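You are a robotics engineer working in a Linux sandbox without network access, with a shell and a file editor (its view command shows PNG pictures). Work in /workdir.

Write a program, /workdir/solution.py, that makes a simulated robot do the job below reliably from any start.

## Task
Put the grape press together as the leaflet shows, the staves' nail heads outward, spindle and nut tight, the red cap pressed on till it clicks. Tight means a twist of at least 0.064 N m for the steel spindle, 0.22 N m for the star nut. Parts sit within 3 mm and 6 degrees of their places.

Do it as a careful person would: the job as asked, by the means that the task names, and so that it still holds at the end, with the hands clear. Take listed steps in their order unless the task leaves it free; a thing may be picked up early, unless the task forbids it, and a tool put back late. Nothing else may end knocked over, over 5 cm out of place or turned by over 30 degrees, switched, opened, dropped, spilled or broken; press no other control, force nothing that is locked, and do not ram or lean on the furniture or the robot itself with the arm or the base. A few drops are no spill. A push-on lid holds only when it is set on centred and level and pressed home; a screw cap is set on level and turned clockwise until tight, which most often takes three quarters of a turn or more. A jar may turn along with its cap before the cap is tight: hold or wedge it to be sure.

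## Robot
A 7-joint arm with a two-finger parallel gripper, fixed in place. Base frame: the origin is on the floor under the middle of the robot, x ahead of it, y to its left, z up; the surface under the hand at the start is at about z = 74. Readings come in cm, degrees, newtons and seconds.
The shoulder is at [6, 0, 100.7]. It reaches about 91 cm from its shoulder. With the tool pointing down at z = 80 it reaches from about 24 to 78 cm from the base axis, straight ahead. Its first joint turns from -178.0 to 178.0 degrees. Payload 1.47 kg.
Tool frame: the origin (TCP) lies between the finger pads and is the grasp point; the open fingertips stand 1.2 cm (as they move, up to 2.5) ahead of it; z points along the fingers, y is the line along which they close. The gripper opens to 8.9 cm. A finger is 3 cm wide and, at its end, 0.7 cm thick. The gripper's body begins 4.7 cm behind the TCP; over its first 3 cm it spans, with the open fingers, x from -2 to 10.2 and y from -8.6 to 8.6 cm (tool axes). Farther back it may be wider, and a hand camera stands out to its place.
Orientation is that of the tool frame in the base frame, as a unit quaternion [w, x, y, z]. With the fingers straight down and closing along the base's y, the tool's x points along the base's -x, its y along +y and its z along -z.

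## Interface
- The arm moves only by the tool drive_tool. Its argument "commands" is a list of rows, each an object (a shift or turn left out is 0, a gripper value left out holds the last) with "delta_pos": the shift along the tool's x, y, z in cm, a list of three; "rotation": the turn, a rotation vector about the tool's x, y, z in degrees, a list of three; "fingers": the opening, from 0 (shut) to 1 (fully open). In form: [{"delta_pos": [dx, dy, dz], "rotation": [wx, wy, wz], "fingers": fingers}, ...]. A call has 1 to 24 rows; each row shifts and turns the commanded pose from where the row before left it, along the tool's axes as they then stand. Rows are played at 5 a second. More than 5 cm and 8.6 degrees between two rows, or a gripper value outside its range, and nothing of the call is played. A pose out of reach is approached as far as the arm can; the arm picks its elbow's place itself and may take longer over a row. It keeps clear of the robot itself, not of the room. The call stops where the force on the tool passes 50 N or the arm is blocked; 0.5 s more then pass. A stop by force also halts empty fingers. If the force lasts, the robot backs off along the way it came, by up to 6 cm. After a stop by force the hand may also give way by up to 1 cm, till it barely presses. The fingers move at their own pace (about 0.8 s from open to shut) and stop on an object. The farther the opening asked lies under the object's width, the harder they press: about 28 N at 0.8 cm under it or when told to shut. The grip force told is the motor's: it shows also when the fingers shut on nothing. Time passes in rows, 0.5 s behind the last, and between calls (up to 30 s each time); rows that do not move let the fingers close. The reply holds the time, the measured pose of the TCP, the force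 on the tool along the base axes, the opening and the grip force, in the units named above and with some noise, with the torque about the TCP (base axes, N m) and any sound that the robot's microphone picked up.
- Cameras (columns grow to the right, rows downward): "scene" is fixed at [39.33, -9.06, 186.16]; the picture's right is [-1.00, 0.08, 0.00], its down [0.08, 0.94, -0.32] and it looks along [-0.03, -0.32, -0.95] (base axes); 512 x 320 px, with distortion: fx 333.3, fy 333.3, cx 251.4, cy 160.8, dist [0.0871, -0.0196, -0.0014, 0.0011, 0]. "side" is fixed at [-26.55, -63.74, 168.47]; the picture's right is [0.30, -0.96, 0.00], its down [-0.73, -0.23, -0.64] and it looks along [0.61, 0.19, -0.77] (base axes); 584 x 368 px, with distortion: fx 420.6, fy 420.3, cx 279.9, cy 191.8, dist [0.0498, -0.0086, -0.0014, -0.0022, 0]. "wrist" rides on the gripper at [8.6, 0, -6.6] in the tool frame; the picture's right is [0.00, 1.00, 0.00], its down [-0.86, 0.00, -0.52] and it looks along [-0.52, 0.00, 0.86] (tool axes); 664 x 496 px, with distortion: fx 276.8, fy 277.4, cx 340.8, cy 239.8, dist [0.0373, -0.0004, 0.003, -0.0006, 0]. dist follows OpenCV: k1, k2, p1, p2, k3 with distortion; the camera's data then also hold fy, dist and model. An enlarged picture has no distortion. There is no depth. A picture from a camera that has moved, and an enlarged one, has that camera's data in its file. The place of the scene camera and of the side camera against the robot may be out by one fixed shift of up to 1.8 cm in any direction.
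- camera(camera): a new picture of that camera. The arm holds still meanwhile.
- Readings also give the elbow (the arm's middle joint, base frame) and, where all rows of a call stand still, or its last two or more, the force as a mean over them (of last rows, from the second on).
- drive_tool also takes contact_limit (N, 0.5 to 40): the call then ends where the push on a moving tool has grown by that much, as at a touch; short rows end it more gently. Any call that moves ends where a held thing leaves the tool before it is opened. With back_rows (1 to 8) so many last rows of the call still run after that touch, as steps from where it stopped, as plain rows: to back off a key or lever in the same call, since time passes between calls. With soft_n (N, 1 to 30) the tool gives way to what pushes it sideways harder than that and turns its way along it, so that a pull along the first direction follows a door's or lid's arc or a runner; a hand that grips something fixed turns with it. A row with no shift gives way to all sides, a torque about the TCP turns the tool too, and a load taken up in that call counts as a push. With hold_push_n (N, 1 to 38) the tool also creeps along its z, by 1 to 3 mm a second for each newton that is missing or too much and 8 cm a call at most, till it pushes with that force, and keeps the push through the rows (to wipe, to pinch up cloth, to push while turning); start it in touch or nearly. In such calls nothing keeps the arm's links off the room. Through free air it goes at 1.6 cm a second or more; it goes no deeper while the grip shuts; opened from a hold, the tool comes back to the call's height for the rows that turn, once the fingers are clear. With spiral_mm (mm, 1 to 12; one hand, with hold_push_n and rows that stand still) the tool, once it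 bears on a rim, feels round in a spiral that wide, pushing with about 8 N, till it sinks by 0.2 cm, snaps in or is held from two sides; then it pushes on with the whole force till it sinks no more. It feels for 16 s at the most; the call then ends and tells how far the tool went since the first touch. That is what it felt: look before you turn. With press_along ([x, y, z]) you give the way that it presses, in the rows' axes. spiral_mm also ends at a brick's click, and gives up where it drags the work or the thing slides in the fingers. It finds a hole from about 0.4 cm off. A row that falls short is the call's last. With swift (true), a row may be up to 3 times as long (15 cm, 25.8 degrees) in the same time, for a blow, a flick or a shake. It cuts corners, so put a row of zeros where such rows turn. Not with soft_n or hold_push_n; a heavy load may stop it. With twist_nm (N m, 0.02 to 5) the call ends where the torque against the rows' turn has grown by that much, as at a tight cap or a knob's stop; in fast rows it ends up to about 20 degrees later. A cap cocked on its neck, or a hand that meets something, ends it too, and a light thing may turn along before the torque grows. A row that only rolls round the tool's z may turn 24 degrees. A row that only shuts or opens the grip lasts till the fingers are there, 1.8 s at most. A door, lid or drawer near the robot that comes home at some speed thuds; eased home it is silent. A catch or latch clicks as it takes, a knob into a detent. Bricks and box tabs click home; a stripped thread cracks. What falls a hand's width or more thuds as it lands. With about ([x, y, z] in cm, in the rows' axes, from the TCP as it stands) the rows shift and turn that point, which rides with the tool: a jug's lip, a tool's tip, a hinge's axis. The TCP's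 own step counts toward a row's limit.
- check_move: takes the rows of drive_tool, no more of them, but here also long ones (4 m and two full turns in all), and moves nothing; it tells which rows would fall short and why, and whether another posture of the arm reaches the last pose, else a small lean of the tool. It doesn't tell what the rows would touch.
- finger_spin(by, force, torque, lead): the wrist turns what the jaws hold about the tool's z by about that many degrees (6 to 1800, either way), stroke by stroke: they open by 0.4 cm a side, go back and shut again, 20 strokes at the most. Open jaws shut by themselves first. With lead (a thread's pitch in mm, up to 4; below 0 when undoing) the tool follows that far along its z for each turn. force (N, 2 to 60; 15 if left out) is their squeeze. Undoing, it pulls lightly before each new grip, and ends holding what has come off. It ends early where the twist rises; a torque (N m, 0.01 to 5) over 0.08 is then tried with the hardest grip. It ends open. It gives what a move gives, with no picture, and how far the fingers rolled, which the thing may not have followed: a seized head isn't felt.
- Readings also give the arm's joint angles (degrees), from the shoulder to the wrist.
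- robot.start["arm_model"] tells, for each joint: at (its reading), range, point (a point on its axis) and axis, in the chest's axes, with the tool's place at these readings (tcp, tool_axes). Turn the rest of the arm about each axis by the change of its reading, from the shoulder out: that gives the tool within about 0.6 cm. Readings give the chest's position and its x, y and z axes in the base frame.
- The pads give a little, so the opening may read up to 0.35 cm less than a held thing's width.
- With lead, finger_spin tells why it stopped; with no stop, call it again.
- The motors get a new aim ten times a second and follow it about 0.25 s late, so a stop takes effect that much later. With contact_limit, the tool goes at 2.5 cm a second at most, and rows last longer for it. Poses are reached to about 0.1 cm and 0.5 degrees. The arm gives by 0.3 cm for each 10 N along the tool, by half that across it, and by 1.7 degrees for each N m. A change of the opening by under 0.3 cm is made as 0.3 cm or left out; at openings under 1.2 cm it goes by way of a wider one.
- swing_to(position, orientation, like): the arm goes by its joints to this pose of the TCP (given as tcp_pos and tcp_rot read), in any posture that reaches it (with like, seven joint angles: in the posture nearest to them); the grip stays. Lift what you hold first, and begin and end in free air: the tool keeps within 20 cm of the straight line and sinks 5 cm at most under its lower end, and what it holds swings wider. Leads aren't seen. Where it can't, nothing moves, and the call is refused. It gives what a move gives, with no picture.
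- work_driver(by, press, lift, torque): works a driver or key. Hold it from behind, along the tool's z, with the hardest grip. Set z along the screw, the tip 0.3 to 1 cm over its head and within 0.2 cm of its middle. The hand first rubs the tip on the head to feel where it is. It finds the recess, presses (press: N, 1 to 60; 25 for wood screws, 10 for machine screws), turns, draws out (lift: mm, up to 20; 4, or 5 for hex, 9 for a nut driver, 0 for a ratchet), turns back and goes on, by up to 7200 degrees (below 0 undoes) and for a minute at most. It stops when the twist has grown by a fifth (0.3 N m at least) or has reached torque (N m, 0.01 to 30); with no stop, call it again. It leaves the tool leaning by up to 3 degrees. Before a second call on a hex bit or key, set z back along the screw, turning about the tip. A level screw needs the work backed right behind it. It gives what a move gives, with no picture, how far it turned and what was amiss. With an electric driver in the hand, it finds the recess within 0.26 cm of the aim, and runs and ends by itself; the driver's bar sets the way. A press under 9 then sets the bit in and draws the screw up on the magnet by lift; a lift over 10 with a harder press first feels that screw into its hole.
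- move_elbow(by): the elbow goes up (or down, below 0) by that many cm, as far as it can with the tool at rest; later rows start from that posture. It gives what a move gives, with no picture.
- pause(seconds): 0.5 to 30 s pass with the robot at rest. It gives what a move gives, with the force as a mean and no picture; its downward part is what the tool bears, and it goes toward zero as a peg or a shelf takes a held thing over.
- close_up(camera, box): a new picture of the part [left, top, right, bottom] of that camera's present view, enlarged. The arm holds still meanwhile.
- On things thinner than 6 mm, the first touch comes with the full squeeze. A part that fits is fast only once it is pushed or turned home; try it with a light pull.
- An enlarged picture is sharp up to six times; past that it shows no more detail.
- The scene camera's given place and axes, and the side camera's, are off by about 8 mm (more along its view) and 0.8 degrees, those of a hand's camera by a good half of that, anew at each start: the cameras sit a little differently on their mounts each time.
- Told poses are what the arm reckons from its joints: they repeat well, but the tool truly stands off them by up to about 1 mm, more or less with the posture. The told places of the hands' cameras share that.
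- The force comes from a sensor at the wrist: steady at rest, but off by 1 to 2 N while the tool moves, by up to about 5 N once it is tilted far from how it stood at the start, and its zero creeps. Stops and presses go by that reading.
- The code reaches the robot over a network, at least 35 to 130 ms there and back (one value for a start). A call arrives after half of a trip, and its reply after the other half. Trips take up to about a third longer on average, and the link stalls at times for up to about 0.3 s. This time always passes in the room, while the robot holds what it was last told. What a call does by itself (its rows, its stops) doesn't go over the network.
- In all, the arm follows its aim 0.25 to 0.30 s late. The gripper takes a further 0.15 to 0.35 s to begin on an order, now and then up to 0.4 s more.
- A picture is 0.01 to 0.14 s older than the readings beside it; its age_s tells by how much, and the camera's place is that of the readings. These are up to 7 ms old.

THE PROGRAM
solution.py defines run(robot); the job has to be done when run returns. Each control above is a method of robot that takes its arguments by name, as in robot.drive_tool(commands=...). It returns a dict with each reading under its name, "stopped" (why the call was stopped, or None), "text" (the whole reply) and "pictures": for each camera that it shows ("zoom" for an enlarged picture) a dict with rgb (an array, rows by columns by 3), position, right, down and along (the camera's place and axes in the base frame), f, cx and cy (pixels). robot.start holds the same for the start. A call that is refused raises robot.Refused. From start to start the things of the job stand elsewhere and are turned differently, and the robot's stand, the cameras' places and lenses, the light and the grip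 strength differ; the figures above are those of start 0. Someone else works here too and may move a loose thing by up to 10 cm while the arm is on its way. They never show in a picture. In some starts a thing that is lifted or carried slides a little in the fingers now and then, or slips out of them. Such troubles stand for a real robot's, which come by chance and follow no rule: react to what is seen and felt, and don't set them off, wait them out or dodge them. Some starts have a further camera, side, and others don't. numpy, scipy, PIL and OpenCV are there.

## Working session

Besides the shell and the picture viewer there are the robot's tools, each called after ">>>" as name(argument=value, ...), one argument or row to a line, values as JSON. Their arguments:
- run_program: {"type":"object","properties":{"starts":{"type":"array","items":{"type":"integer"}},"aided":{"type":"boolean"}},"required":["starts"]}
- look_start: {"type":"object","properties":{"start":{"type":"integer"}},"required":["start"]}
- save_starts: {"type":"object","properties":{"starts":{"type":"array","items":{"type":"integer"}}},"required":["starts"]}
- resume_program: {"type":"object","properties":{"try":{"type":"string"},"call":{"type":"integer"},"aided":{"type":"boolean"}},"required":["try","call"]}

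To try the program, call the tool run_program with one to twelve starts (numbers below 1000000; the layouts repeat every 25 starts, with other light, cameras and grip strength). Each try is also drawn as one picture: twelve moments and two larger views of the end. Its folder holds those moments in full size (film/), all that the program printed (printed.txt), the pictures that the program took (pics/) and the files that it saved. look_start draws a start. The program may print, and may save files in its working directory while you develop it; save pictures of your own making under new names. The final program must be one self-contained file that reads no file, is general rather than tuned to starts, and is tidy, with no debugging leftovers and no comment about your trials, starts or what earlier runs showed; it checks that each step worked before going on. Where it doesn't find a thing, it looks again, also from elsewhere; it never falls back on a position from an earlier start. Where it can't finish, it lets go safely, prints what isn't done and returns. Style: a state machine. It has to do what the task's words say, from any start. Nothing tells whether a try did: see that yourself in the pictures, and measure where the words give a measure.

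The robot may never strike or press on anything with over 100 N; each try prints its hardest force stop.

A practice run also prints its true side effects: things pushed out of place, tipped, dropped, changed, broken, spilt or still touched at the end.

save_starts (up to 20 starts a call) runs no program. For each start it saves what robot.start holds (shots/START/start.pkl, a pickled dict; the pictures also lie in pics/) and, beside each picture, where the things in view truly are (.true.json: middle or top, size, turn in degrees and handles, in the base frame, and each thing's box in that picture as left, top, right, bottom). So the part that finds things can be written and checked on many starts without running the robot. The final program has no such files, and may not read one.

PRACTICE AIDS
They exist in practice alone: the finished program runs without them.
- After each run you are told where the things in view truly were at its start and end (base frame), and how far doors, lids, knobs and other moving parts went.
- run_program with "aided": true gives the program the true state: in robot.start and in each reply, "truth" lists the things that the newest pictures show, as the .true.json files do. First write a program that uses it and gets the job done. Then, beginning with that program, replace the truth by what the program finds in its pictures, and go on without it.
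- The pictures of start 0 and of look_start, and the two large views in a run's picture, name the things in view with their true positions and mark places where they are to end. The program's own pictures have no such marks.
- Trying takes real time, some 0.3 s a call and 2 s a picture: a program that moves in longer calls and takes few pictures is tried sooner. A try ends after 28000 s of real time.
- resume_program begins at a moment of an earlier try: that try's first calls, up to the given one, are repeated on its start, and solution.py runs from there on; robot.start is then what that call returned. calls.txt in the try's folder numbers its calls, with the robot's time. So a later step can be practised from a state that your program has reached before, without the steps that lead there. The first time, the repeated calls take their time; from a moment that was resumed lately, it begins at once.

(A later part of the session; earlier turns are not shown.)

```bash
cd /workdir/dev && cat p8_job.py | sed -n 420,800p
```

```text
        base = thing if thing is world.pan else thing.base
        if base and not eyes.follow(base, views):
            self.lost = base
            return self.choose
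        if thing is not world.pan:
            sure = base or thing is self.examined
            sigma = (0.15, 0.15, 0.03, 1.5, 1.5, 1.5) if sure else (0.5, 0.5, 0.03, 0.2, 0.2, 4)
            T, share = eyes.refit(thing, views, sigma, FINE if sure else WIDE + FINE[-1:])
            if share < (0.6 if base is world.rack else 0.35):
                thing.hint, thing.doubtful = thing.middle, True
                if base is not world.rack:
                    thing.put(None)
                return self.choose
            thing.put(T, base)
        gap, angle, _ = thing.kind.offset(thing.pose, before)
        if gap > 0.6 or angle > 8:
            return self.choose
        plan.source = thing.kind.offset(plan.source, thing.pose)[2]
        plan.take = plan.source @ plan.grip
        return self.grasp

    def grasp(self):
        """Goes down gently, shuts the fingers and checks that they hold the right width."""
        arm, world, thing, plan = self.arm, self.world, self.thing, self.plan
        self.eyes.travel(shift(z=max(world.lift(plan.take, plan.opening, world.points()), 2.0)) @ plan.take)
        stopped = arm.line(plan.take, step=0.6, contact_limit=TOUCH)
        if stopped and arm.tool[2, 3] > plan.take[2, 3] + 0.25:
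            raise Trouble(f"the fingers met something on their way to the {thing.kind.name}")
        arm.fingers(plan.asked)
        if not plan.least < arm.width < plan.width + 0.35:
            arm.fingers(plan.opening)
            raise Trouble(f"the fingers missed the {thing.kind.name}")
        if thing is world.pan:
            return self.slide
        slip = (inv(arm.tool) @ plan.take)[:3, 3] * (1, 0, 1)
        arm.load = thing.kind, shift(*slip) @ inv(plan.grip)
        source = inv(thing.base.pose) @ plan.source if thing.base else plan.source
        self.origin = Seat(thing.kind, thing.base, [source], 3.75 if thing.base is world.stand else 1.25)
        thing.put(None)
        self.examined = None
        if arm.line(shift(z=2) @ arm.aim, step=0.7, contact_limit=15):
            raise Trouble(f"the {thing.kind.name} is caught")
        return self.carry

    def slide(self):
        """Draws the press nearer by its rim."""
        arm, pan, plan = self.arm, self.world.pan, self.plan
        start = arm.tool
        arm.line(shift(*plan.leave[:2, 3] - plan.take[:2, 3]) @ arm.aim, step=0.5, contact_limit=38)
        arm.line(arm.tool)
        arm.fingers(plan.release)
        pan.put(shift(*arm.tool[:2, 3] - start[:2, 3]) @ pan.pose)
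        arm.line(shift(z=4) @ arm.aim)
        arm.fingers(FULL_OPENING)
        if not self.eyes.follow(pan, self.eyes.inspect(pan.middle, (0,), 20), (1, 1, 0.03, 0.05, 0.05, 5)):
            self.lost = pan
        self.moves = 0
        return self.choose

    # ---- putting it in its seat

    def seated_tool(self):
        """The tool's pose when the load is in its seat."""
        return self.seat.frame @ self.place @ inv(self.arm.load[1])

    def swerve(self, height):
        """How far aside of its seat the load keeps at a height above it, along the base's x and y."""
        low, high = np.array(self.seat.swerve) @ (self.seat.frame @ self.place)[:2, :2].T
        return low + (high - low) * ramp(height, 2.6, 5.5)

    def carry(self):
        """Brings the load over its seat, and measures both it and the seat in one picture."""
        arm, world, eyes, seat = self.arm, self.world, self.eyes, self.seat
        leave = self.seated_tool()
        self.above = max(world.lift(leave, arm.width, world.points(), arm.load), seat.mouth + 2) + 3 * self.plan.loose
        eyes.travel(shift(z=self.above) @ leave)
        view = eyes.look()
        if arm.width < self.plan.least:
            arm.load = None
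            raise Dropped("it is no longer between the fingers")
        local = None if self.plan.loose else eyes.held(view, self.tries >= 2)
        if local is not None:
            arm.load = seat.kind, local
        if np.linalg.norm(rotvec(inv(leave) @ self.seated_tool())) > 10:
            return self.feel
        if seat.base and not eyes.follow(seat.base, [view]):
            self.lost = seat.base
            raise Trouble(f"the {seat.base.kind.name} is not where it was")
        self.free_force = arm.force
        self.aside = (seat.frame @ self.place)[:2, :2] @ PROBES[self.tries] * (seat.base is not None)
        return self.lower

    def lower(self):
        """Lowers the load, slowly where it enters and where it comes to rest, and gives way to what guides it."""
        arm, seat = self.arm, self.seat
        leave = self.seated_tool()
        short = min(rise(leave, hand_boxes(self.plan.release), self.world.points(), 0.1), seat.drop)
        end = short if short > 0.05 else -0.25 - seat.travel / 2

        def at(height):
            return shift(*self.aside + self.swerve(height), height) @ leave

        heights = [arm.aim[2, 3] - leave[2, 3]]
        while heights[-1] > end:
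            careful = -0.7 < heights[-1] - seat.mouth < 0.9 or heights[-1] < short + 0.7
            heights.append(max(heights[-1] - (0.17 if careful else 0.5), end))
        arm.line(at(heights[0]), step=1.0)
        stopped = arm.follow([at(height) for height in heights[1:]], contact_limit=TOUCH)
        reached = arm.tool[2, 3] - leave[2, 3]
        if stopped and seat.kind is SPINDLE and seat.base and 0.2 < reached - seat.mouth < 3:
            # a slide along its own length hardly shows in a picture, but it does in an early touch
            arm.load = SPINDLE, inv(arm.tool) @ shift(z=seat.mouth - reached) @ arm.tool @ arm.load[1]
            reached = seat.mouth
        if not stopped or reached < max(short + seat.play, seat.drop) or self.plan.loose:
            return self.start_thread if seat.kind is SPINDLE and seat.travel else self.release
        if reached < min(heights[0], seat.mouth) - 0.15:
            self.aside += (arm.tool - at(reached))[:2, 3] + GIVE * (arm.force - self.free_force)[:2]
            return self.lower
        return self.feel

    def feel(self):
        """The load bears on something: feels for the hole with a stubby thing, or looks again and tries aside."""
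        arm, seat = self.arm, self.seat
        leave = self.seated_tool()
        self.tries += 1
        if seat.base is None and self.tries > 2:
            return self.release
        if self.tries == len(PROBES):
            return self.withdraw
        if seat.base is self.world.stand and arm.tool[2, 3] - leave[2, 3] < seat.mouth - 0.7 and self.tries < 6:
            return self.stir
        if seat.kind in STUBBY and seat.base and self.tries % 2 and arm.tool[2, 3] - leave[2, 3] < seat.mouth + 0.5:
            arm.rest(3, hold_push_n=8, spiral_mm=4, press_along=(-arm.aim[2, :3]).tolist())
            if arm.tool[2, 3] - leave[2, 3] < seat.mouth - 0.3:
                self.aside = (arm.tool - leave)[:2, 3]
                return self.lower
        return self.withdraw

    def withdraw(self):
        """Takes the load back up the way it came, so that it catches under nothing."""
        arm = self.arm
        start = (arm.aim - self.seated_tool())[2, 3]
        arm.follow([shift(*self.swerve(start + up) - self.swerve(start), up) @ arm.aim
                    for up in np.arange(0.5, max(self.above - start, 1.1), 0.5)])
        if self.tries == len(PROBES):
            raise Trouble(f"the {self.seat.kind.name} does not go in")
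        return self.carry

    def stir(self):
        """The spindle's shoulder bears on the stand: narrowing circles of its stub draw the stand right under it."""
        arm = self.arm
        centre = shift(z=0.35) @ arm.tool
        spiral = [shift(*circle(r, 1, 30 * k)[0]) @ centre for k, r in enumerate(np.linspace(0.22, 0.08, 84))]
        arm.follow([centre, *spiral, centre])
        self.aside = (centre - self.seated_tool())[:2, 3]
        return self.lower

    def release(self):
        arm, seat = self.arm, self.seat
        arm.load = None
        self.thing.put(seat.frame @ self.place, seat.base)
        arm.fingers(self.plan.release)
        return self.fasten if seat.travel else self.check

    def check(self):
        """Backs off and sees whether the thing sits in its seat."""
        arm, world, eyes, thing, seat = self.arm, self.world, self.eyes, self.thing, self.seat
        thing.put(shift(z=-seat.travel) @ seat.frame @ self.place, seat.base)
        arm.line(shift(z=max(world.lift(arm.aim, arm.width, world.points()), 5)) @ arm.aim, step=1.5)
        if seat not in self.steps:
            thing.doubtful = True
            return self.choose
        if not self.sits(thing, [eyes.look()]) and not self.sits(thing, eyes.inspect(thing.middle)):
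            raise Trouble(f"the {thing.kind.name} does not sit in its place")
        self.done.append(thing)
        self.setbacks = self.moves = 0
        return self.choose

    def sits(self, thing, views):
        """Whether the pictures show a thing where it is taken to be."""
        if thing.base and not self.eyes.follow(thing.base, views):
            return False
        T, share = self.eyes.refit(thing, views, (0.08, 0.08, 0.4, 2, 2, 2), (0.5, 0.35) + FINE, frame=thing.pose)
        x, y, z = apply(T, thing.kind.centre) - thing.middle
        return share > 0.35 and np.hypot(x, y) < 0.3 and -0.5 < z < 0.33 and thing.kind.offset(T, thing.pose)[1] < 5

    # ---- fastening

    def fasten(self):
        return {SPINDLE: self.screw_spindle, NUT: self.screw_nut, CAP: self.press_cap}[self.seat.kind]

    def way_left(self):
        """How much farther the thing has to go down until it is fast."""
        return (self.thing.pose - self.seat.frame @ self.place)[2, 3] + self.seat.travel

    def start_thread(self):
        """Turns the spindle into the first of its thread, and tries it with a light pull."""
        arm = self.arm
        axis = shift(*apply(arm.tool @ arm.load[1], (0, 0, 0)))
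        start = shift(z=-0.1) @ arm.aim
        sweep = 200 if tilt_of(arm.aim) > 172 and arm.joints[6] < -55 else 90
        arm.follow([axis @ turn(z=-a) @ inv(axis) @ start for a in np.arange(0, sweep + 1, 7.5)], twist_nm=0.3)
        bearing = arm.aim
        arm.line(shift(z=0.2) @ bearing)
        stopped = arm.line(shift(z=1.1) @ bearing, step=0.12, contact_limit=5)
        if not stopped and arm.force[2] > self.free_force[2] - 5:
            return self.feel
        arm.line(bearing)
        return self.release

    def stroke(self, width, sink, twist):
        """Rolls back with open fingers, grips and turns three quarters. True if the twist ended it."""
        arm = self.arm
        arm.fingers(width + 1.1)
        arm.roll(-90 * np.floor((arm.chain.polar(arm.aim)[5] + 150) / 90))
        arm.raise_elbow()
        arm.fingers(width - 1.0)
        arm.rest(2)
        arm.line(shift(*GIVE * arm.force[:2]) @ arm.aim)
        by = 150 - arm.chain.polar(arm.aim)[5]
        return arm.roll(by, sink=sink * by / 360, twist_nm=twist) is not None

    def upright_over(self, local, width):
        """Brings the open hand, pointing straight down, to a pose in the frame of the thing."""
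        arm = self.arm
        goal = self.thing.pose @ local @ DOWN @ shift(z=-tip(width))
        rolls = [goal @ turn(z=a) for a in range(0, 360, 90)]
        goal = min(rolls, key=lambda T: abs(arm.chain.polar(T)[5] - arm.chain.polar(arm.aim)[5]))
        if tilt_of(arm.aim) < 178 or np.linalg.norm((goal - arm.aim)[:3, 3]) > 1.5:
            self.eyes.travel(shift(z=5) @ goal)
            if arm.line(goal, step=0.7, contact_limit=TOUCH):
                raise Trouble(f"the fingers met the {self.thing.kind.name}")

    def screw_spindle(self):
        arm = self.arm
        self.upright_over(shift(z=10.7), 1.2)
        home = arm.aim[2, 3] - self.way_left()
        for _ in range(12):
            twisted = self.stroke(1.2, 0.15, 0.07)
            if arm.aim[2, 3] < home + (0.3 if twisted else -0.1):
                break
        arm.fingers(2.4)
        arm.roll(-arm.chain.polar(arm.aim)[5])
        for _ in range(4):
            stopped = arm.read(arm.robot.finger_spin(by=720, force=20, torque=0.1, lead=1.5))
            arm.aim = arm.tool
            if stopped and "torque asked" in stopped:
                return self.check
        raise Trouble("the spindle does not come tight")

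    def screw_nut(self):
        arm = self.arm
        self.upright_over(shift(z=0.55), 5.4)
        lowest = arm.aim[2, 3] - self.way_left() - 0.1
        for _ in range(20):
            if self.stroke(5.4, 0.175 if arm.aim[2, 3] > lowest else 0, 0.13) and self.tighten():
                self.place = self.place @ turn(z=wrap(yaw_of(inv(self.thing.pose) @ arm.tool @ DOWN), 90))
                arm.fingers(6.5)
                return self.check
        raise Trouble("the star nut does not come tight")

    def tighten(self):
        """Turns the nut in small steps and reads the twist at rest. True once that is well over what is asked."""
        arm = self.arm
        arm.fingers(6.5)
        arm.roll(-90 * np.round(arm.chain.polar(arm.aim)[5] / 90))
        arm.rest(2)
        free = arm.twist
        arm.fingers(4.4)
        for step in range(40):
            arm.roll(2)
            twist = abs(arm.twist - free)
            if step >= 2 and twist > NUT_TWIST:
                return True
            if step >= 20 and twist < 0.06:
                break
        return False

    def press_cap(self):
        """Presses the cap with the shut fingertips, a little harder each time, until it clicks."""
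        arm = self.arm
        self.eyes.travel(shift(z=3) @ arm.aim)
        arm.fingers(0)
        top = shift(*apply(self.thing.pose, (0, 0, 1.8))) @ turn(z=yaw_of(arm.aim @ DOWN)) @ DOWN @ shift(z=-tip(0))
        self.eyes.travel(shift(z=1.5) @ top)
        arm.line(shift(z=-0.2) @ top, step=0.17, contact_limit=TOUCH)
        while (not arm.heard_click() and arm.force[2] < 45
               and arm.aim[2, 3] > top[2, 3] - 5.5 and arm.tool[2, 3] > top[2, 3] - 0.8):
            if arm.line(shift(*GIVE * arm.force[:2], -0.13) @ arm.aim):
                break
        arm.line(shift(z=2) @ top, step=0.5)
        arm.fingers(4)
        if not arm.heard_click():
            raise Trouble("the cap did not click")
        return self.check

    # ---- trouble, and the end

    def troubled(self, state, trouble):
        print(f"Trouble in '{state.__name__}': {trouble}")
        self.setbacks += 1
        if self.thing in self.world.parts and self.thing not in self.done:
            self.thing.doubtful = True
            self.thing.failures += not isinstance(trouble, Dropped)
        if state == self.grasp:
            self.world.snags.append(self.plan.take)
        if state == self.examine and self.thing.local is not None:
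            self.thing.lose(self.thing.middle)
        if state in (self.let_go, self.park):
            return self.park if state == self.let_go else self.report
        if self.setbacks > PATIENCE + 2:
            return self.let_go
        return self.trace_drop if isinstance(trouble, Dropped) else self.recover

    def recover(self):
        """Gets clear, and has a thing in the hand put back where it came from."""
        arm = self.arm
        if not arm.load and arm.reply["grip_force"] > 3:
            arm.fingers(arm.width + 1.2)
        if arm.twisted():
            arm.untwist()
        else:
            arm.back_off()
        if arm.load:
            self.seat, self.place, self.tries = self.origin, self.origin.places[0], 0
            self.plan.release = self.plan.opening
            return self.carry
        return self.let_go if self.setbacks > PATIENCE else self.restart

    def trace_drop(self):
        """A thing has left the hand: sees whether it fell into its seat or back into its old place."""
        arm, thing = self.arm, self.thing
        thing.hint, thing.barren = arm.tool[:3, 3] * (1, 1, 0) + (0, 0, TABLE), []
        arm.back_off()
        arm.fingers(self.plan.opening)
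        for seat, place in ((self.seat, self.place), (self.origin, self.origin.places[0])):
            thing.put(seat.frame @ place, seat.base)
            below = np.linalg.norm((thing.middle - thing.hint)[:2]) < 9
            if below and self.sits(thing, self.eyes.inspect(thing.middle)):
                return self.release if seat is self.seat else self.choose
        thing.put(None)
        return self.choose

    def review(self):
        """A last look at the parts that show on the finished press."""
        views = self.eyes.inspect(apply(self.world.pan.pose, (5, 0, 12)), (-80, 0, 80), 18)
        doubtful = [thing for thing in self.done
                    if thing.kind in (STAVE, HOOP, CAP, CUP, SPOUT) and not self.sits(thing, views)]
        self.amiss = [thing for thing in doubtful if not self.sits(thing, self.eyes.inspect(thing.middle))]
        return self.park

    def let_go(self):
        """Gives up. A thing in the hand is first lowered till it stands on what is under it."""
        arm = self.arm
        if arm.load:
            depth = apply(arm.tool @ arm.load[1], arm.load[0].dots)[:, 2].min() - TABLE + 0.3
            arm.line(shift(z=-depth) @ arm.aim, step=0.4, contact_limit=TOUCH)
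            arm.load = None
            arm.fingers(arm.width + 1.2)
            arm.line(shift(z=8) @ arm.aim, step=1.0)
        return self.park

    def park(self):
        arm = self.arm
        self.eyes.travel(arm.chain.from_polar(self.bearing, 45, TABLE + 36))
        return self.report

    def report(self):
        missing = [seat.kind.name for seat in self.steps[len(self.done):]] if self.steps else ["all of it"]
        missing += [f"{thing.kind.name} (not seen in its place at the end)" for thing in self.amiss]
        print("Not done: " + ", ".join(missing) if missing else "The press is put together.")


def run(robot):
    Job(robot).run()
```

```bash
cd /workdir/dev && cat p6_world.py; tail -22 p2_parts.py
```

```text
# ---------------------------------------------------------------- what stands where, and room to move

class Thing:
    """One thing on the table. Its pose is None while it is unknown or in the hand, doubtful if it may lie otherwise.

    `hint` is where it was lost, `barren` lists the places where a close look did not show it, `failures` counts
    the steps that went wrong with it, and `makeshifts` lists where it was dragged, or gripped askew, and by what shift.
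    """

    def __init__(self, kind):
        self.kind, self.base, self.local, self.doubtful = kind, None, None, kind is SPOUT
        self.hint, self.barren, self.failures, self.makeshifts = None, [], 0, []

    @property
    def pose(self):
        return self.local if self.base is None else self.base.pose @ self.local

    @property
    def middle(self):
        return apply(self.pose, self.kind.centre)

    def put(self, T, base=None):
        """Sets the pose. With a base, the thing follows when that is found elsewhere."""
        self.base, self.local = base, T if base is None else inv(base.pose) @ T

    def lose(self, place):
        """Notes that the thing is not at a place, but likely near it."""
        self.put(None)
        self.hint, self.barren = place, self.barren + [place]


def summits(P, cell=0.3):
    """The highest of the points over each cell of the table."""
    P = P[np.argsort(-P[:, 2])]
    return P[np.unique(np.round(P[:, :2] / cell) @ (10000, 1), return_index=True)[1]]


def corners(boxes):
    B = boxes.reshape(-1, 3, 2)
    return np.concatenate([B[:, (0, 1, 2), (i, j, k)] for i in (0, 1) for j in (0, 1) for k in (0, 1)])


def bottom(T, boxes):
    """The height of the lowest corner of boxes in the frame T."""
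    return apply(T, corners(boxes))[:, 2].min()


def rise(T, boxes, P, margin):
    """How far boxes in the frame T must go straight up to stand a margin clear above the points."""
    C = apply(T, corners(boxes))
    low, high = C.min(0) - 1.8 * margin, C.max(0) + 1.8 * margin
    P = P[(P > low).all(1) & (P[:, :2] < high[:2]).all(1)]
    Q, down = apply(inv(T), P), np.where(np.abs(T[2, :3]) < 1e-6, 1e-6, -T[2, :3])
    ends = np.sort((boxes.reshape(-1, 3, 2) + (-margin, margin)) / down[:, None], 2)
    Q = (Q / down).astype(np.float32)
    most = 0.0
    for enter, leave in ends.transpose(0, 2, 1):
        last = (leave - Q).min(1)
        most = last[last > (enter - Q).max(1)].max(initial=most)
    return float(most)


def holds_any(T, boxes, P, margin=0.0):
    """Whether any of the points lie in, or within a margin of, boxes in the frame T."""
    C = apply(T, corners(boxes))
    Q = apply(inv(T), P[((P > C.min(0) - 2 * margin) & (P < C.max(0) + 2 * margin)).all(1)])[:, None]
    return ((Q > boxes[:, ::2] - margin) & (Q < boxes[:, 1::2] + margin)).all(2).any()


def arch(z):
    """The lowest concave curve over the values."""
    z, i = np.array(z, float), 0
    while i < len(z) - 1:
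        j = i + 1 + int(((z[i + 1:] - z[i]) / np.arange(1, len(z) - i)).argmax())
        z[i:j + 1], i = np.linspace(z[i], z[j], j - i + 1), j
    return z


class World:
    """The things as last seen, the free room between them, and the tool poses at which a grip has failed (snags)."""

    def __init__(self, chain):
        self.chain, self.outline, self.snags = chain, None, []
        self.pan, self.leaflet, self.rack, self.stand = Thing(PAN), Thing(LEAFLET), Thing(RACK), Thing(STAND)
        self.spindle, self.staves = Thing(SPINDLE), [Thing(STAVE) for _ in SLOTS]
        self.large = [Thing(kind) for kind in (GRID, BOARD, BOARD)]
        self.small = [Thing(kind) for kind in (HOOP, CUP, PLATE, NUT, CAP, SPOUT)]
        self.parts = [self.spindle, *self.large, *self.small, *self.staves]

    def known(self, *skip):
        return [thing for thing in (self.pan, self.leaflet, self.rack, self.stand, *self.parts)
                if thing.local is not None and thing not in skip]

    def riders(self, base):
        return [thing for thing in self.parts if thing.base is base]

    def dots(self, *skip):
        return np.vstack([np.zeros((1, 3))] + [apply(thing.pose, thing.kind.dots) for thing in self.known(*skip)])

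    def points(self, *skip):
        return summits(self.dots(*skip))

    def covers(self, kind, T, *skip):
        """The meshes, with their poses, that may hide some of a thing at a pose."""
        return [(other.kind.mesh, other.pose) for other in self.known(self.leaflet, *skip)
                if np.linalg.norm(other.middle - apply(T, kind.centre)) < other.kind.radius + kind.radius + 8]

    def on_table(self, p):
        """How far inside the table's edge a place is."""
        return cv2.pointPolygonTest(self.outline, (float(p[0]), float(p[1])), True)

    def level(self, p):
        """The height of the flat surface at a place."""
        if self.rack.local is not None:
            x, y, _ = apply(inv(self.rack.pose), p)
            if abs(x) < 5.5 and -17 < y < 12:
                return TABLE + 2.05
        if self.pan.local is not None:
            x, y, _ = apply(inv(self.pan.pose), p)
            if -9.9 < x < 19.7 and abs(y) < 9.8:
                return TABLE + (8.6 if np.hypot(x, y) < 9 else 1.0)
        return TABLE

    def sunk(self, P):
        """How deep points lie in the table, the rack or the pan's board."""
        depth = TABLE - P[:, 2].min()
        for base, (x0, x1, y0, y1) in ((self.rack, (-5.5, 5.5, -17, 12)), (self.pan, (-9.9, 19.7, -9.8, 9.8))):
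            x, y, z = apply(inv(base.pose), P).T
            depth = max(depth, np.min([x - x0, x1 - x, y - y0, y1 - y, 0.9 - z], 0).max())
        return depth

    def lift(self, T, width, P, load=None, floor=TABLE, sag=0.0, margin=1.2):
        """How far the tool must go up for the arm and its load, lower by `sag`, to clear the points and the floor."""
        frames = [(T, hand_boxes(width)), self.chain.forearm(T)]
        if load:
            frames.append((shift(z=-sag) @ T @ load[1], load[0].bounds))
        return max(max(rise(F, boxes, P, margin), floor + margin - bottom(F, boxes)) for F, boxes in frames)

    def route(self, start, goal, width, load=None):
        """Tool poses up from the start, round the shoulder over everything and down to the goal."""
        chain, P = self.chain, self.points()
        a, b = chain.polar(start), chain.polar(goal)
        b[0] = a[0] + wrap(b[0] - a[0])
        pace = np.array([1 / 4.2 * np.radians(max(a[1], b[1])), 1 / 4.2, 1 / 4.2, 1 / 7.8, 1 / 7.8, 1 / 7.8])
        far, best = np.linalg.norm(start[:2, 3] - goal[:2, 3]) > 12, (-1.3, None)
        straightens = abs(a[5] - b[5]) > 100 and min(chain.bend(start), chain.bend(goal)) < 5
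        leeway = max(-chain.spare(start), 0)
        for pull, lean in ((0, 0), (4, 0), (0, 15), (8, 0), (4, 15), (0, 30), (14, 0), (10, 20), (20, 10)):
            t = np.linspace(0, 1, int(2.5 * np.linalg.norm((b - a) * pace) + pull + lean / 2) + 2)
            Q = a + np.outer(t, b - a) + np.outer(np.minimum(1, 4 * np.minimum(t, 1 - t)), (0, -pull, 0, lean, 0, 0))
            if max(a[3], b[3]) > STRAIGHT_WRIST and (max(abs(a[4]), abs(b[4])) > 13 or straightens):
                Q[:, 3:5] = np.transpose([np.interp(t, (0, 0.5, 1), (a[k], via, b[k])) for k, via in ((3, 12), (4, 0))])
                Q[:, 5] = np.interp(t, (0.25, 0.75), (a[5], b[5]))
            floors, sags = TABLE + 7 * far * ((t > 0.2) & (t < 0.8)), 1.6 * far * (t < 0.9)
            Q[:, 2] += [self.lift(chain.from_polar(*q), width, P, load, *room) for q, *room in zip(Q, floors, sags)]
            Q[1:-1, 2] = ndimage.maximum_filter1d(Q[:, 2], 3)[1:-1]
            Q[:, 2] = arch(Q[:, 2])
            steps = np.diff(Q, axis=0) * pace
            rows = np.maximum(np.linalg.norm(steps[:, :3], axis=1), np.linalg.norm(steps[:, [0, 3, 4, 5]], axis=1))
            way = np.r_[0, np.cumsum(rows)]
            marks = np.linspace(0, way[-1], int(way[-1]) + 2)
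            poses = [chain.from_polar(*q) for q in np.stack([np.interp(marks, way, column) for column in Q.T], 1)]
            spare = (chain.spare(np.array(poses[1:-1] + [goal])) + leeway * (np.arange(len(poses) - 1) < 8)).min()
            if spare > best[0] + 0.05:
                best = spare, poses
            if spare > -0.1:
                break
        poses = best[1]
        if poses is None:
            raise Trouble("there is no free way for the arm")
        up, down = poses[0][2, 3] - start[2, 3] > 0.2, poses[-1][2, 3] - goal[2, 3] > 0.2
        return poses[:1] * 2 * int(up) + poses[1:] + [poses[-1], goal] * int(down)

    def vantage(self, point, roll, width, away=11.0):
        """A tool pose with about this roll from which the camera sees a point from near by."""
        P, bearing = self.points(), self.chain.polar(shift(*point) @ DOWN)[0]
        for lean in range(0, 61, 10):
            T = self.chain.from_polar(bearing, 50, 0, lean, 0, roll * (1 - lean / 80))
            T = shift(*(point - apply(T, (1.5, 0, away)))) @ T
            T = shift(z=self.lift(T, width, P)) @ T
            if self.chain.spare(T) > 1.5:
                return T
        raise Trouble("a place is out of the camera's reach")

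    def hover(self, T, width):
        """A tool pose a little back from a grip, leaning outward if need be, from which the camera sees the thing."""
        P, pivot = self.points(), flat(*T[:3, 3], self.chain.polar(T)[0])
        for lean in (0, 8, 16, -8, 24, -16, 32, -24, 40, -32):
            H = shift(z=1.5) @ pivot @ turn(y=-lean) @ inv(pivot) @ T @ shift(z=-5)
            H = shift(z=self.lift(H, width, P)) @ H
            if self.chain.spare(H) > 0.5:
                return H
        raise Trouble("a place is out of the camera's reach")

    def free_spots(self, thing, rest, near, avoid=()):
        """Poses on the bare table, in easy reach, where a thing could be set down in a resting pose."""
        grid = plane_grid(self.chain.shoulder, 160, 2.0, TABLE)
        taken = np.ones(grid.shape[:2], np.uint8)
        cv2.fillConvexPoly(taken, np.int32((self.outline[:, 0] - grid[0, 0, :2]) * 2), 0)
        cells = np.int32(np.round((np.vstack([self.points(thing), *avoid]) - grid[0, 0])[:, :2] * 2).clip(0, 320))
        taken[cells[:, 1], cells[:, 0]] = 1
        room = ndimage.distance_transform_edt(1 - taken) / 2
        places = grid[::4, ::4].reshape(-1, 3)
        distance = np.linalg.norm(places[:, :2] - self.chain.shoulder[:2], axis=1)
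        places = places[(distance > 36) & (distance < 65) & (room[::4, ::4].ravel() > 1)]
        spins, foot = [turn(z=a) for a in range(0, 360, 30)], summits(apply(rest, thing.kind.dots), 0.8)
        feet = np.array([apply(S, foot)[:, :2] for S in spins])
        cells = np.int32(np.round((places[:, None, None, :2] + feet - grid[0, 0, :2]) * 2).clip(0, 320))
        gap = room[cells[..., 1], cells[..., 0]].min(2)
        cost = np.linalg.norm(places - near, axis=1) / 8 - np.minimum(gap.mean(1), 6) + 99 * (gap.max(1) < 1.5)
        chosen = []
        for k in np.argsort(cost)[:np.count_nonzero(cost < 50)]:
            if len(chosen) < 3 and all(np.linalg.norm(places[k] - places[j]) > 7 for j in chosen):
                chosen.append(k)
        return [[shift(*places[k]) @ S @ rest for S, g in zip(spins, gap[k]) if g >= 1.5] for k in chosen]


# ---------------------------------------------------------------- choosing a grip

class Station:
    """Equally good poses of a thing at which the hand is to take it or let it go, with one of the grips.

    The hand may let go up to `drop` above them, is best rolled by about `roll` and leans by `lean` at most.
    """

    def __init__(self, world, thing, poses, grips, drop=0.0, roll=0.0, lean=70.0):
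        self.world, self.kind, self.poses, self.grips, self.drop = world, thing.kind, poses, grips, drop
        self.points, self.ways = world.points(thing), {}
        self.points[self.points[:, 2] < TABLE + 2.1, 2] -= 0.16  # fingers may come as near to a board as to the table
        self.tools = np.array(poses)[None] @ np.array([G for G, _, _ in grips])[:, None]
        _, _, _, outward, sideways, rolls = np.moveaxis(world.chain.polar(self.tools), -1, 0)
        slant = np.abs(self.tools[..., 2, 1])
        last_joint = np.abs(rolls - sideways * (1 + np.minimum(outward, 20) / 40))
        self.bounds = (np.abs(rolls - roll) / 250 + np.maximum(last_joint - 145, 0) / 20 + np.abs(sideways) / 50
                       + np.maximum(-outward / 30, outward / 150) + 2 * slant)
        for snag in world.snags:
            self.bounds += 2 * (np.abs((self.tools - snag) * (3, 3, 3, 1)).max((2, 3)) < 1.2)
        hands = {width: corners(hand_boxes(width)) for width in {width for _, width, _ in grips}}
        lowest = np.array([(T[:, 2, :3] @ hands[width].T).min(1) + T[:, 2, 3]
                           for T, (_, width, _) in zip(self.tools, grips)])
        span = np.linalg.norm(world.chain.wrist(self.tools), axis=-1)
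        askew = np.abs(sideways) > np.maximum(world.chain.bend(self.tools), 13)
        cramped = (outward > STRAIGHT_WRIST) & (askew | (span < 28 + 6 * (outward > 42)))
        leaning = (np.abs(sideways) > 55) | (outward < -50) | (self.tools[..., 2, 2] > -np.cos(np.radians(lean)))
        beyond = (np.maximum(np.abs(rolls), last_joint) > 165) | (world.chain.spare(self.tools) < 0.3)
        self.bounds[(lowest < TABLE + 0.1) | (slant > 0.65) | cramped | leaning | beyond] = np.inf

    def best(self, g):
        """The best way to use grip g here, as (cost, tool pose, the thing's pose, opening), or None."""
        if g not in self.ways:
            self.ways[g] = self.try_grip(g)
        return self.ways[g]

    def try_grip(self, g):
        G, width, _ = self.grips[g]
        world, best, fits = self.world, None, {}
        if holds_any(G, np.vstack([hand_boxes(width + 0.25), hand_boxes(width + 1.2)]), self.kind.dots):
            return None
        for k in np.argsort(self.bounds[g]):
            cost, T = self.bounds[g, k], self.tools[g, k]
            if cost == np.inf or best and cost > best[0] - 0.15:
                break
            for opening, extra in zip(np.minimum(width + np.array([1.6, 0.8, 2.6]), 8.8), (0.0, 0.2, 0.5)):
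                boxes, attitude = np.vstack([hand_boxes(opening), hand_boxes(width)[:4]]), (opening, *T[2, :3].round(2))
                if attitude not in fits:
                    fits[attitude] = rise(T, hand_boxes(opening - 0.5), apply(self.poses[k], self.kind.dots), 0.0) == 0
                if best and cost + extra > best[0] or not fits[attitude] or bottom(T, boxes) < TABLE + 0.1:
                    continue
                above = rise(T, boxes, self.points, 0.25)
                F, forearm = world.chain.forearm(T)
                if above > self.drop + 0.01 or rise(F, forearm, self.points, 0.5) or bottom(F, forearm) < TABLE:
                    continue
                lift = world.lift(T, opening, self.points, None if self.kind is PAN else (self.kind, inv(G)))
                spare = world.chain.spare(shift(z=lift) @ T)
                tight = rise(T, boxes, self.points, 0.8) > above + 0.7
                total = cost + extra + 0.5 * above + 0.6 * tight + 0.25 * max(2.5 - spare, 0)
                if spare > 0.1 and (best is None or total < best[0]):
                    best = total, T, self.poses[k], opening
        return best


class Plan:
    """A grip with the tool's poses and openings for taking a thing and for letting it go.

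    The fingers are told to shut to the opening `asked`; under the opening `least` they hold nothing.
    """

    def __init__(self, kind, grip, loose, take, leave):
        self.cost = grip[2] + take[0] + leave[0]
        self.grip, self.width, _ = grip
        _, self.take, self.source, self.opening = take
        _, self.leave, self.target, self.release = leave
        squeeze, give = (0.5, 0.33) if kind is CUP else (1.0, 0.55)
        self.asked, self.least = (0, 0.35) if loose else (self.width - squeeze, self.width - give)
        self.loose = loose


def choose_grip(source, target):
    """The easiest grip that works at both stations, or None."""
    grips = source.grips
    bounds = np.array([cost for _, _, cost in grips]) + source.bounds.min(1) + target.bounds.min(1)
    found, stations = [], sorted((target, source), key=lambda station: -len(station.ways))
    for g in np.argsort(bounds):
        if bounds[g] == np.inf or len(found) >= 12 or found and bounds[g] > min(plan.cost for plan in found) - 0.2:
            break
        if all(station.best(g) for station in stations):
            found.append(Plan(source.kind, grips[g], grips is not source.kind.grips, source.best(g), target.best(g)))
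    for plan in sorted(found, key=lambda plan: plan.cost):
        if source.world.chain.solve([plan.take, plan.leave])[1].all():
            return plan
    return None


def presses(world, thing):
    """Ways to set the shut fingertips on a thing's top, as grips of no width."""
    tops = summits(apply(thing.pose, thing.kind.dots))
    around_each = KDTree(tops).query_ball_point(tops, 0.7, return_length=True)
    tops = summits(tops[around_each >= 0.7 * np.percentile(around_each, 90)], 1.2)
    bearing, found = world.chain.polar(shift(*thing.middle) @ DOWN)[0], []
    for attitude in product((0, 20, -20, 40, -40, 58), (0, 20, -20, 40, -40, 54, -54), range(-135, 136, 45)):
        T = world.chain.from_polar(bearing, 50, 0, *attitude)
        C = apply(T, corners(hand_boxes(0)[:2]))
        lowest = C[C[:, 2] < C[:, 2].min() + 0.05].mean(0)
        found += [(inv(thing.pose) @ shift(*p - lowest) @ T, 0.0, np.linalg.norm((p - thing.middle)[:2]) / 2)
                  for p in tops]
    return found


def ways_out(world, thing, obstacles):
    """Untried straight shifts that nothing hinders, first those that bring a thing farthest into the open."""
    own, solid, tops = apply(thing.pose, thing.kind.dots), KDTree(obstacles), summits(obstacles, 0.8)
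    needed, outline, ways = np.minimum(tops[:, 2] - TABLE + 2, 11), summits(own, 1.5), []

    def touching(way):
        return np.count_nonzero(solid.query(own + way, distance_upper_bound=0.3)[0] < 0.3)

    most = touching(0) + 3
    tried = [unit(way) for place, way in thing.makeshifts if np.linalg.norm(place - thing.middle) < 1.5]
    for direction in np.c_[circle(1, 24), np.zeros(24)]:
        if any(direction @ old > 0.75 for old in tried):
            continue
        for length in np.arange(0.5, 16.5, 0.5):
            way = length * direction
            if touching(way) > most or world.on_table(thing.middle + way) < min(world.on_table(thing.middle), 6):
                break
            if length % 2 == 0:
                gaps = np.linalg.norm(((outline + way)[:, None] - tops)[..., :2], axis=2)
                crowded = (needed - gaps).max(1).clip(0).mean()
                remote = max(abs(world.chain.distance(shift(*thing.middle + way)) - 52) - 6, 0)
                ways.append((crowded + remote / 3 + length / 15, way))
    return [way for _, way in sorted(ways, key=lambda f: f[0])]


def choose_drag(world, thing):
    """How the shut fingertips can draw a thing into the open, as (tool pose on it, shift), or None."""
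    own, near, hand = apply(thing.pose, thing.kind.dots), world.dots(thing), hand_boxes(0)
    near = near[(np.linalg.norm((near - thing.middle)[:, :2], axis=1) < 45) & (near[:, 2] > own[:, 2].min() + 0.3)]
    tops, station = summits(near), Station(world, thing, [thing.pose], presses(world, thing))

    def free(T):
        return not holds_any(T, hand, near, 0.3) and world.chain.spare(T) > 0.3

    def leaves(T):
        back = shift(z=0.8) @ T @ shift(z=-5)
        return (world.chain.spare(back) > 0 and not rise(back, hand, tops, 0.3)
                and not rise(*world.chain.forearm(T), tops, 4.0))

    costs = station.bounds[:, 0] + [cost for _, _, cost in station.grips]
    tools = station.tools[np.argsort(costs)[:np.count_nonzero(costs < np.inf)], 0]
    tools = list(islice((T for T in tools if leaves(T) and free(T) and rise(T, hand, own, 0.0) < 0.4), 12))
    for way, T in product(ways_out(world, thing, near), tools):
        along = np.linspace(1, 0, int(np.linalg.norm(way)), False)
        if leaves(shift(*way) @ T) and all(free(shift(*u * way) @ T) for u in along):
            return T, way
    return None
                + nip((0, 0, z), 2.78, cost + 1, (*range(30, 81, 10), 105, 120))]
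             + [grip for z in (6.0, 1.0) for grip in pinch((0, 0, z), 90, 1.1, [0.7], cost=4.2 - z / 4)],
             ways=5, nails=[(0, -0.56, 2.85), (0, -0.56, 5.88)])
HOOP = Kind("hoop", [("black", [tube(6.7, 6.4, 0, 1.38, 48), *around(box(6.5, 9.36, -0.49, 0.49, 0.1, 1.28), 2)])],
            pinch((8.4, 0, 0.7), 90, 1.0, [0.45, 0.2], range(-40, 41, 10)), fold=2, flips=1.38)
BOARD = board_kind()
PLATE = Kind("thrust plate",
             [("red", [lathe([(2.79, 0), (2.79, 1.0), (0.78, 1.0), (0.66, 0.88), (0.66, 0)], 40, hollow=True)])],
             pinch((0, 0, 0.6), 0, 5.55, [0.42, 0.15], range(-50, 51, 10)), fold=0, flips=1.0)
NUT = Kind("star nut", [("black", [tube(1.39, 0.64, 0, 2.0, 32), *around(box(1, 2.63, -0.49, 0.49, 0.65, 1.87), 4)])],
           pinch((0, 0, 1.25), 0, 5.4, [0.7, 0.35])
           + pinch((0, 0, 1.0), 0, 5.4, [0.35], (-140, -130, 130, 140)), fold=4, ways=4)
CAP = Kind("cap", [("red", [lathe([(1.09, 0), (1.09, 1.39), (0.7, 1.8)], 32)])],
           pinch((0, 0, 0.85), 0, 2.18, [0.55, 0.25])
           + pinch((0, 0, 0.35), 0, 2.18, [0.28], cost=1.5, asides=(-0.6, 0.6)),
           fold=0, ways=3, slants=(turn(x=-13), turn(x=13)))
CUP = Kind("cup", [("blue", [lathe([(2.3, 0), (2.69, 2.43), (2.8, 4.42), (2.47, 4.42), (2.0, 0.3)], hollow=True),
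                             lathe([(2.1, 0.02), (2.1, 0.3)], 12)])],
           pinch((0, 0, 3.4), 0, 5.55, [0.9, 0.4]), fold=0, ways=3)
SPOUT = spout_kind()
```

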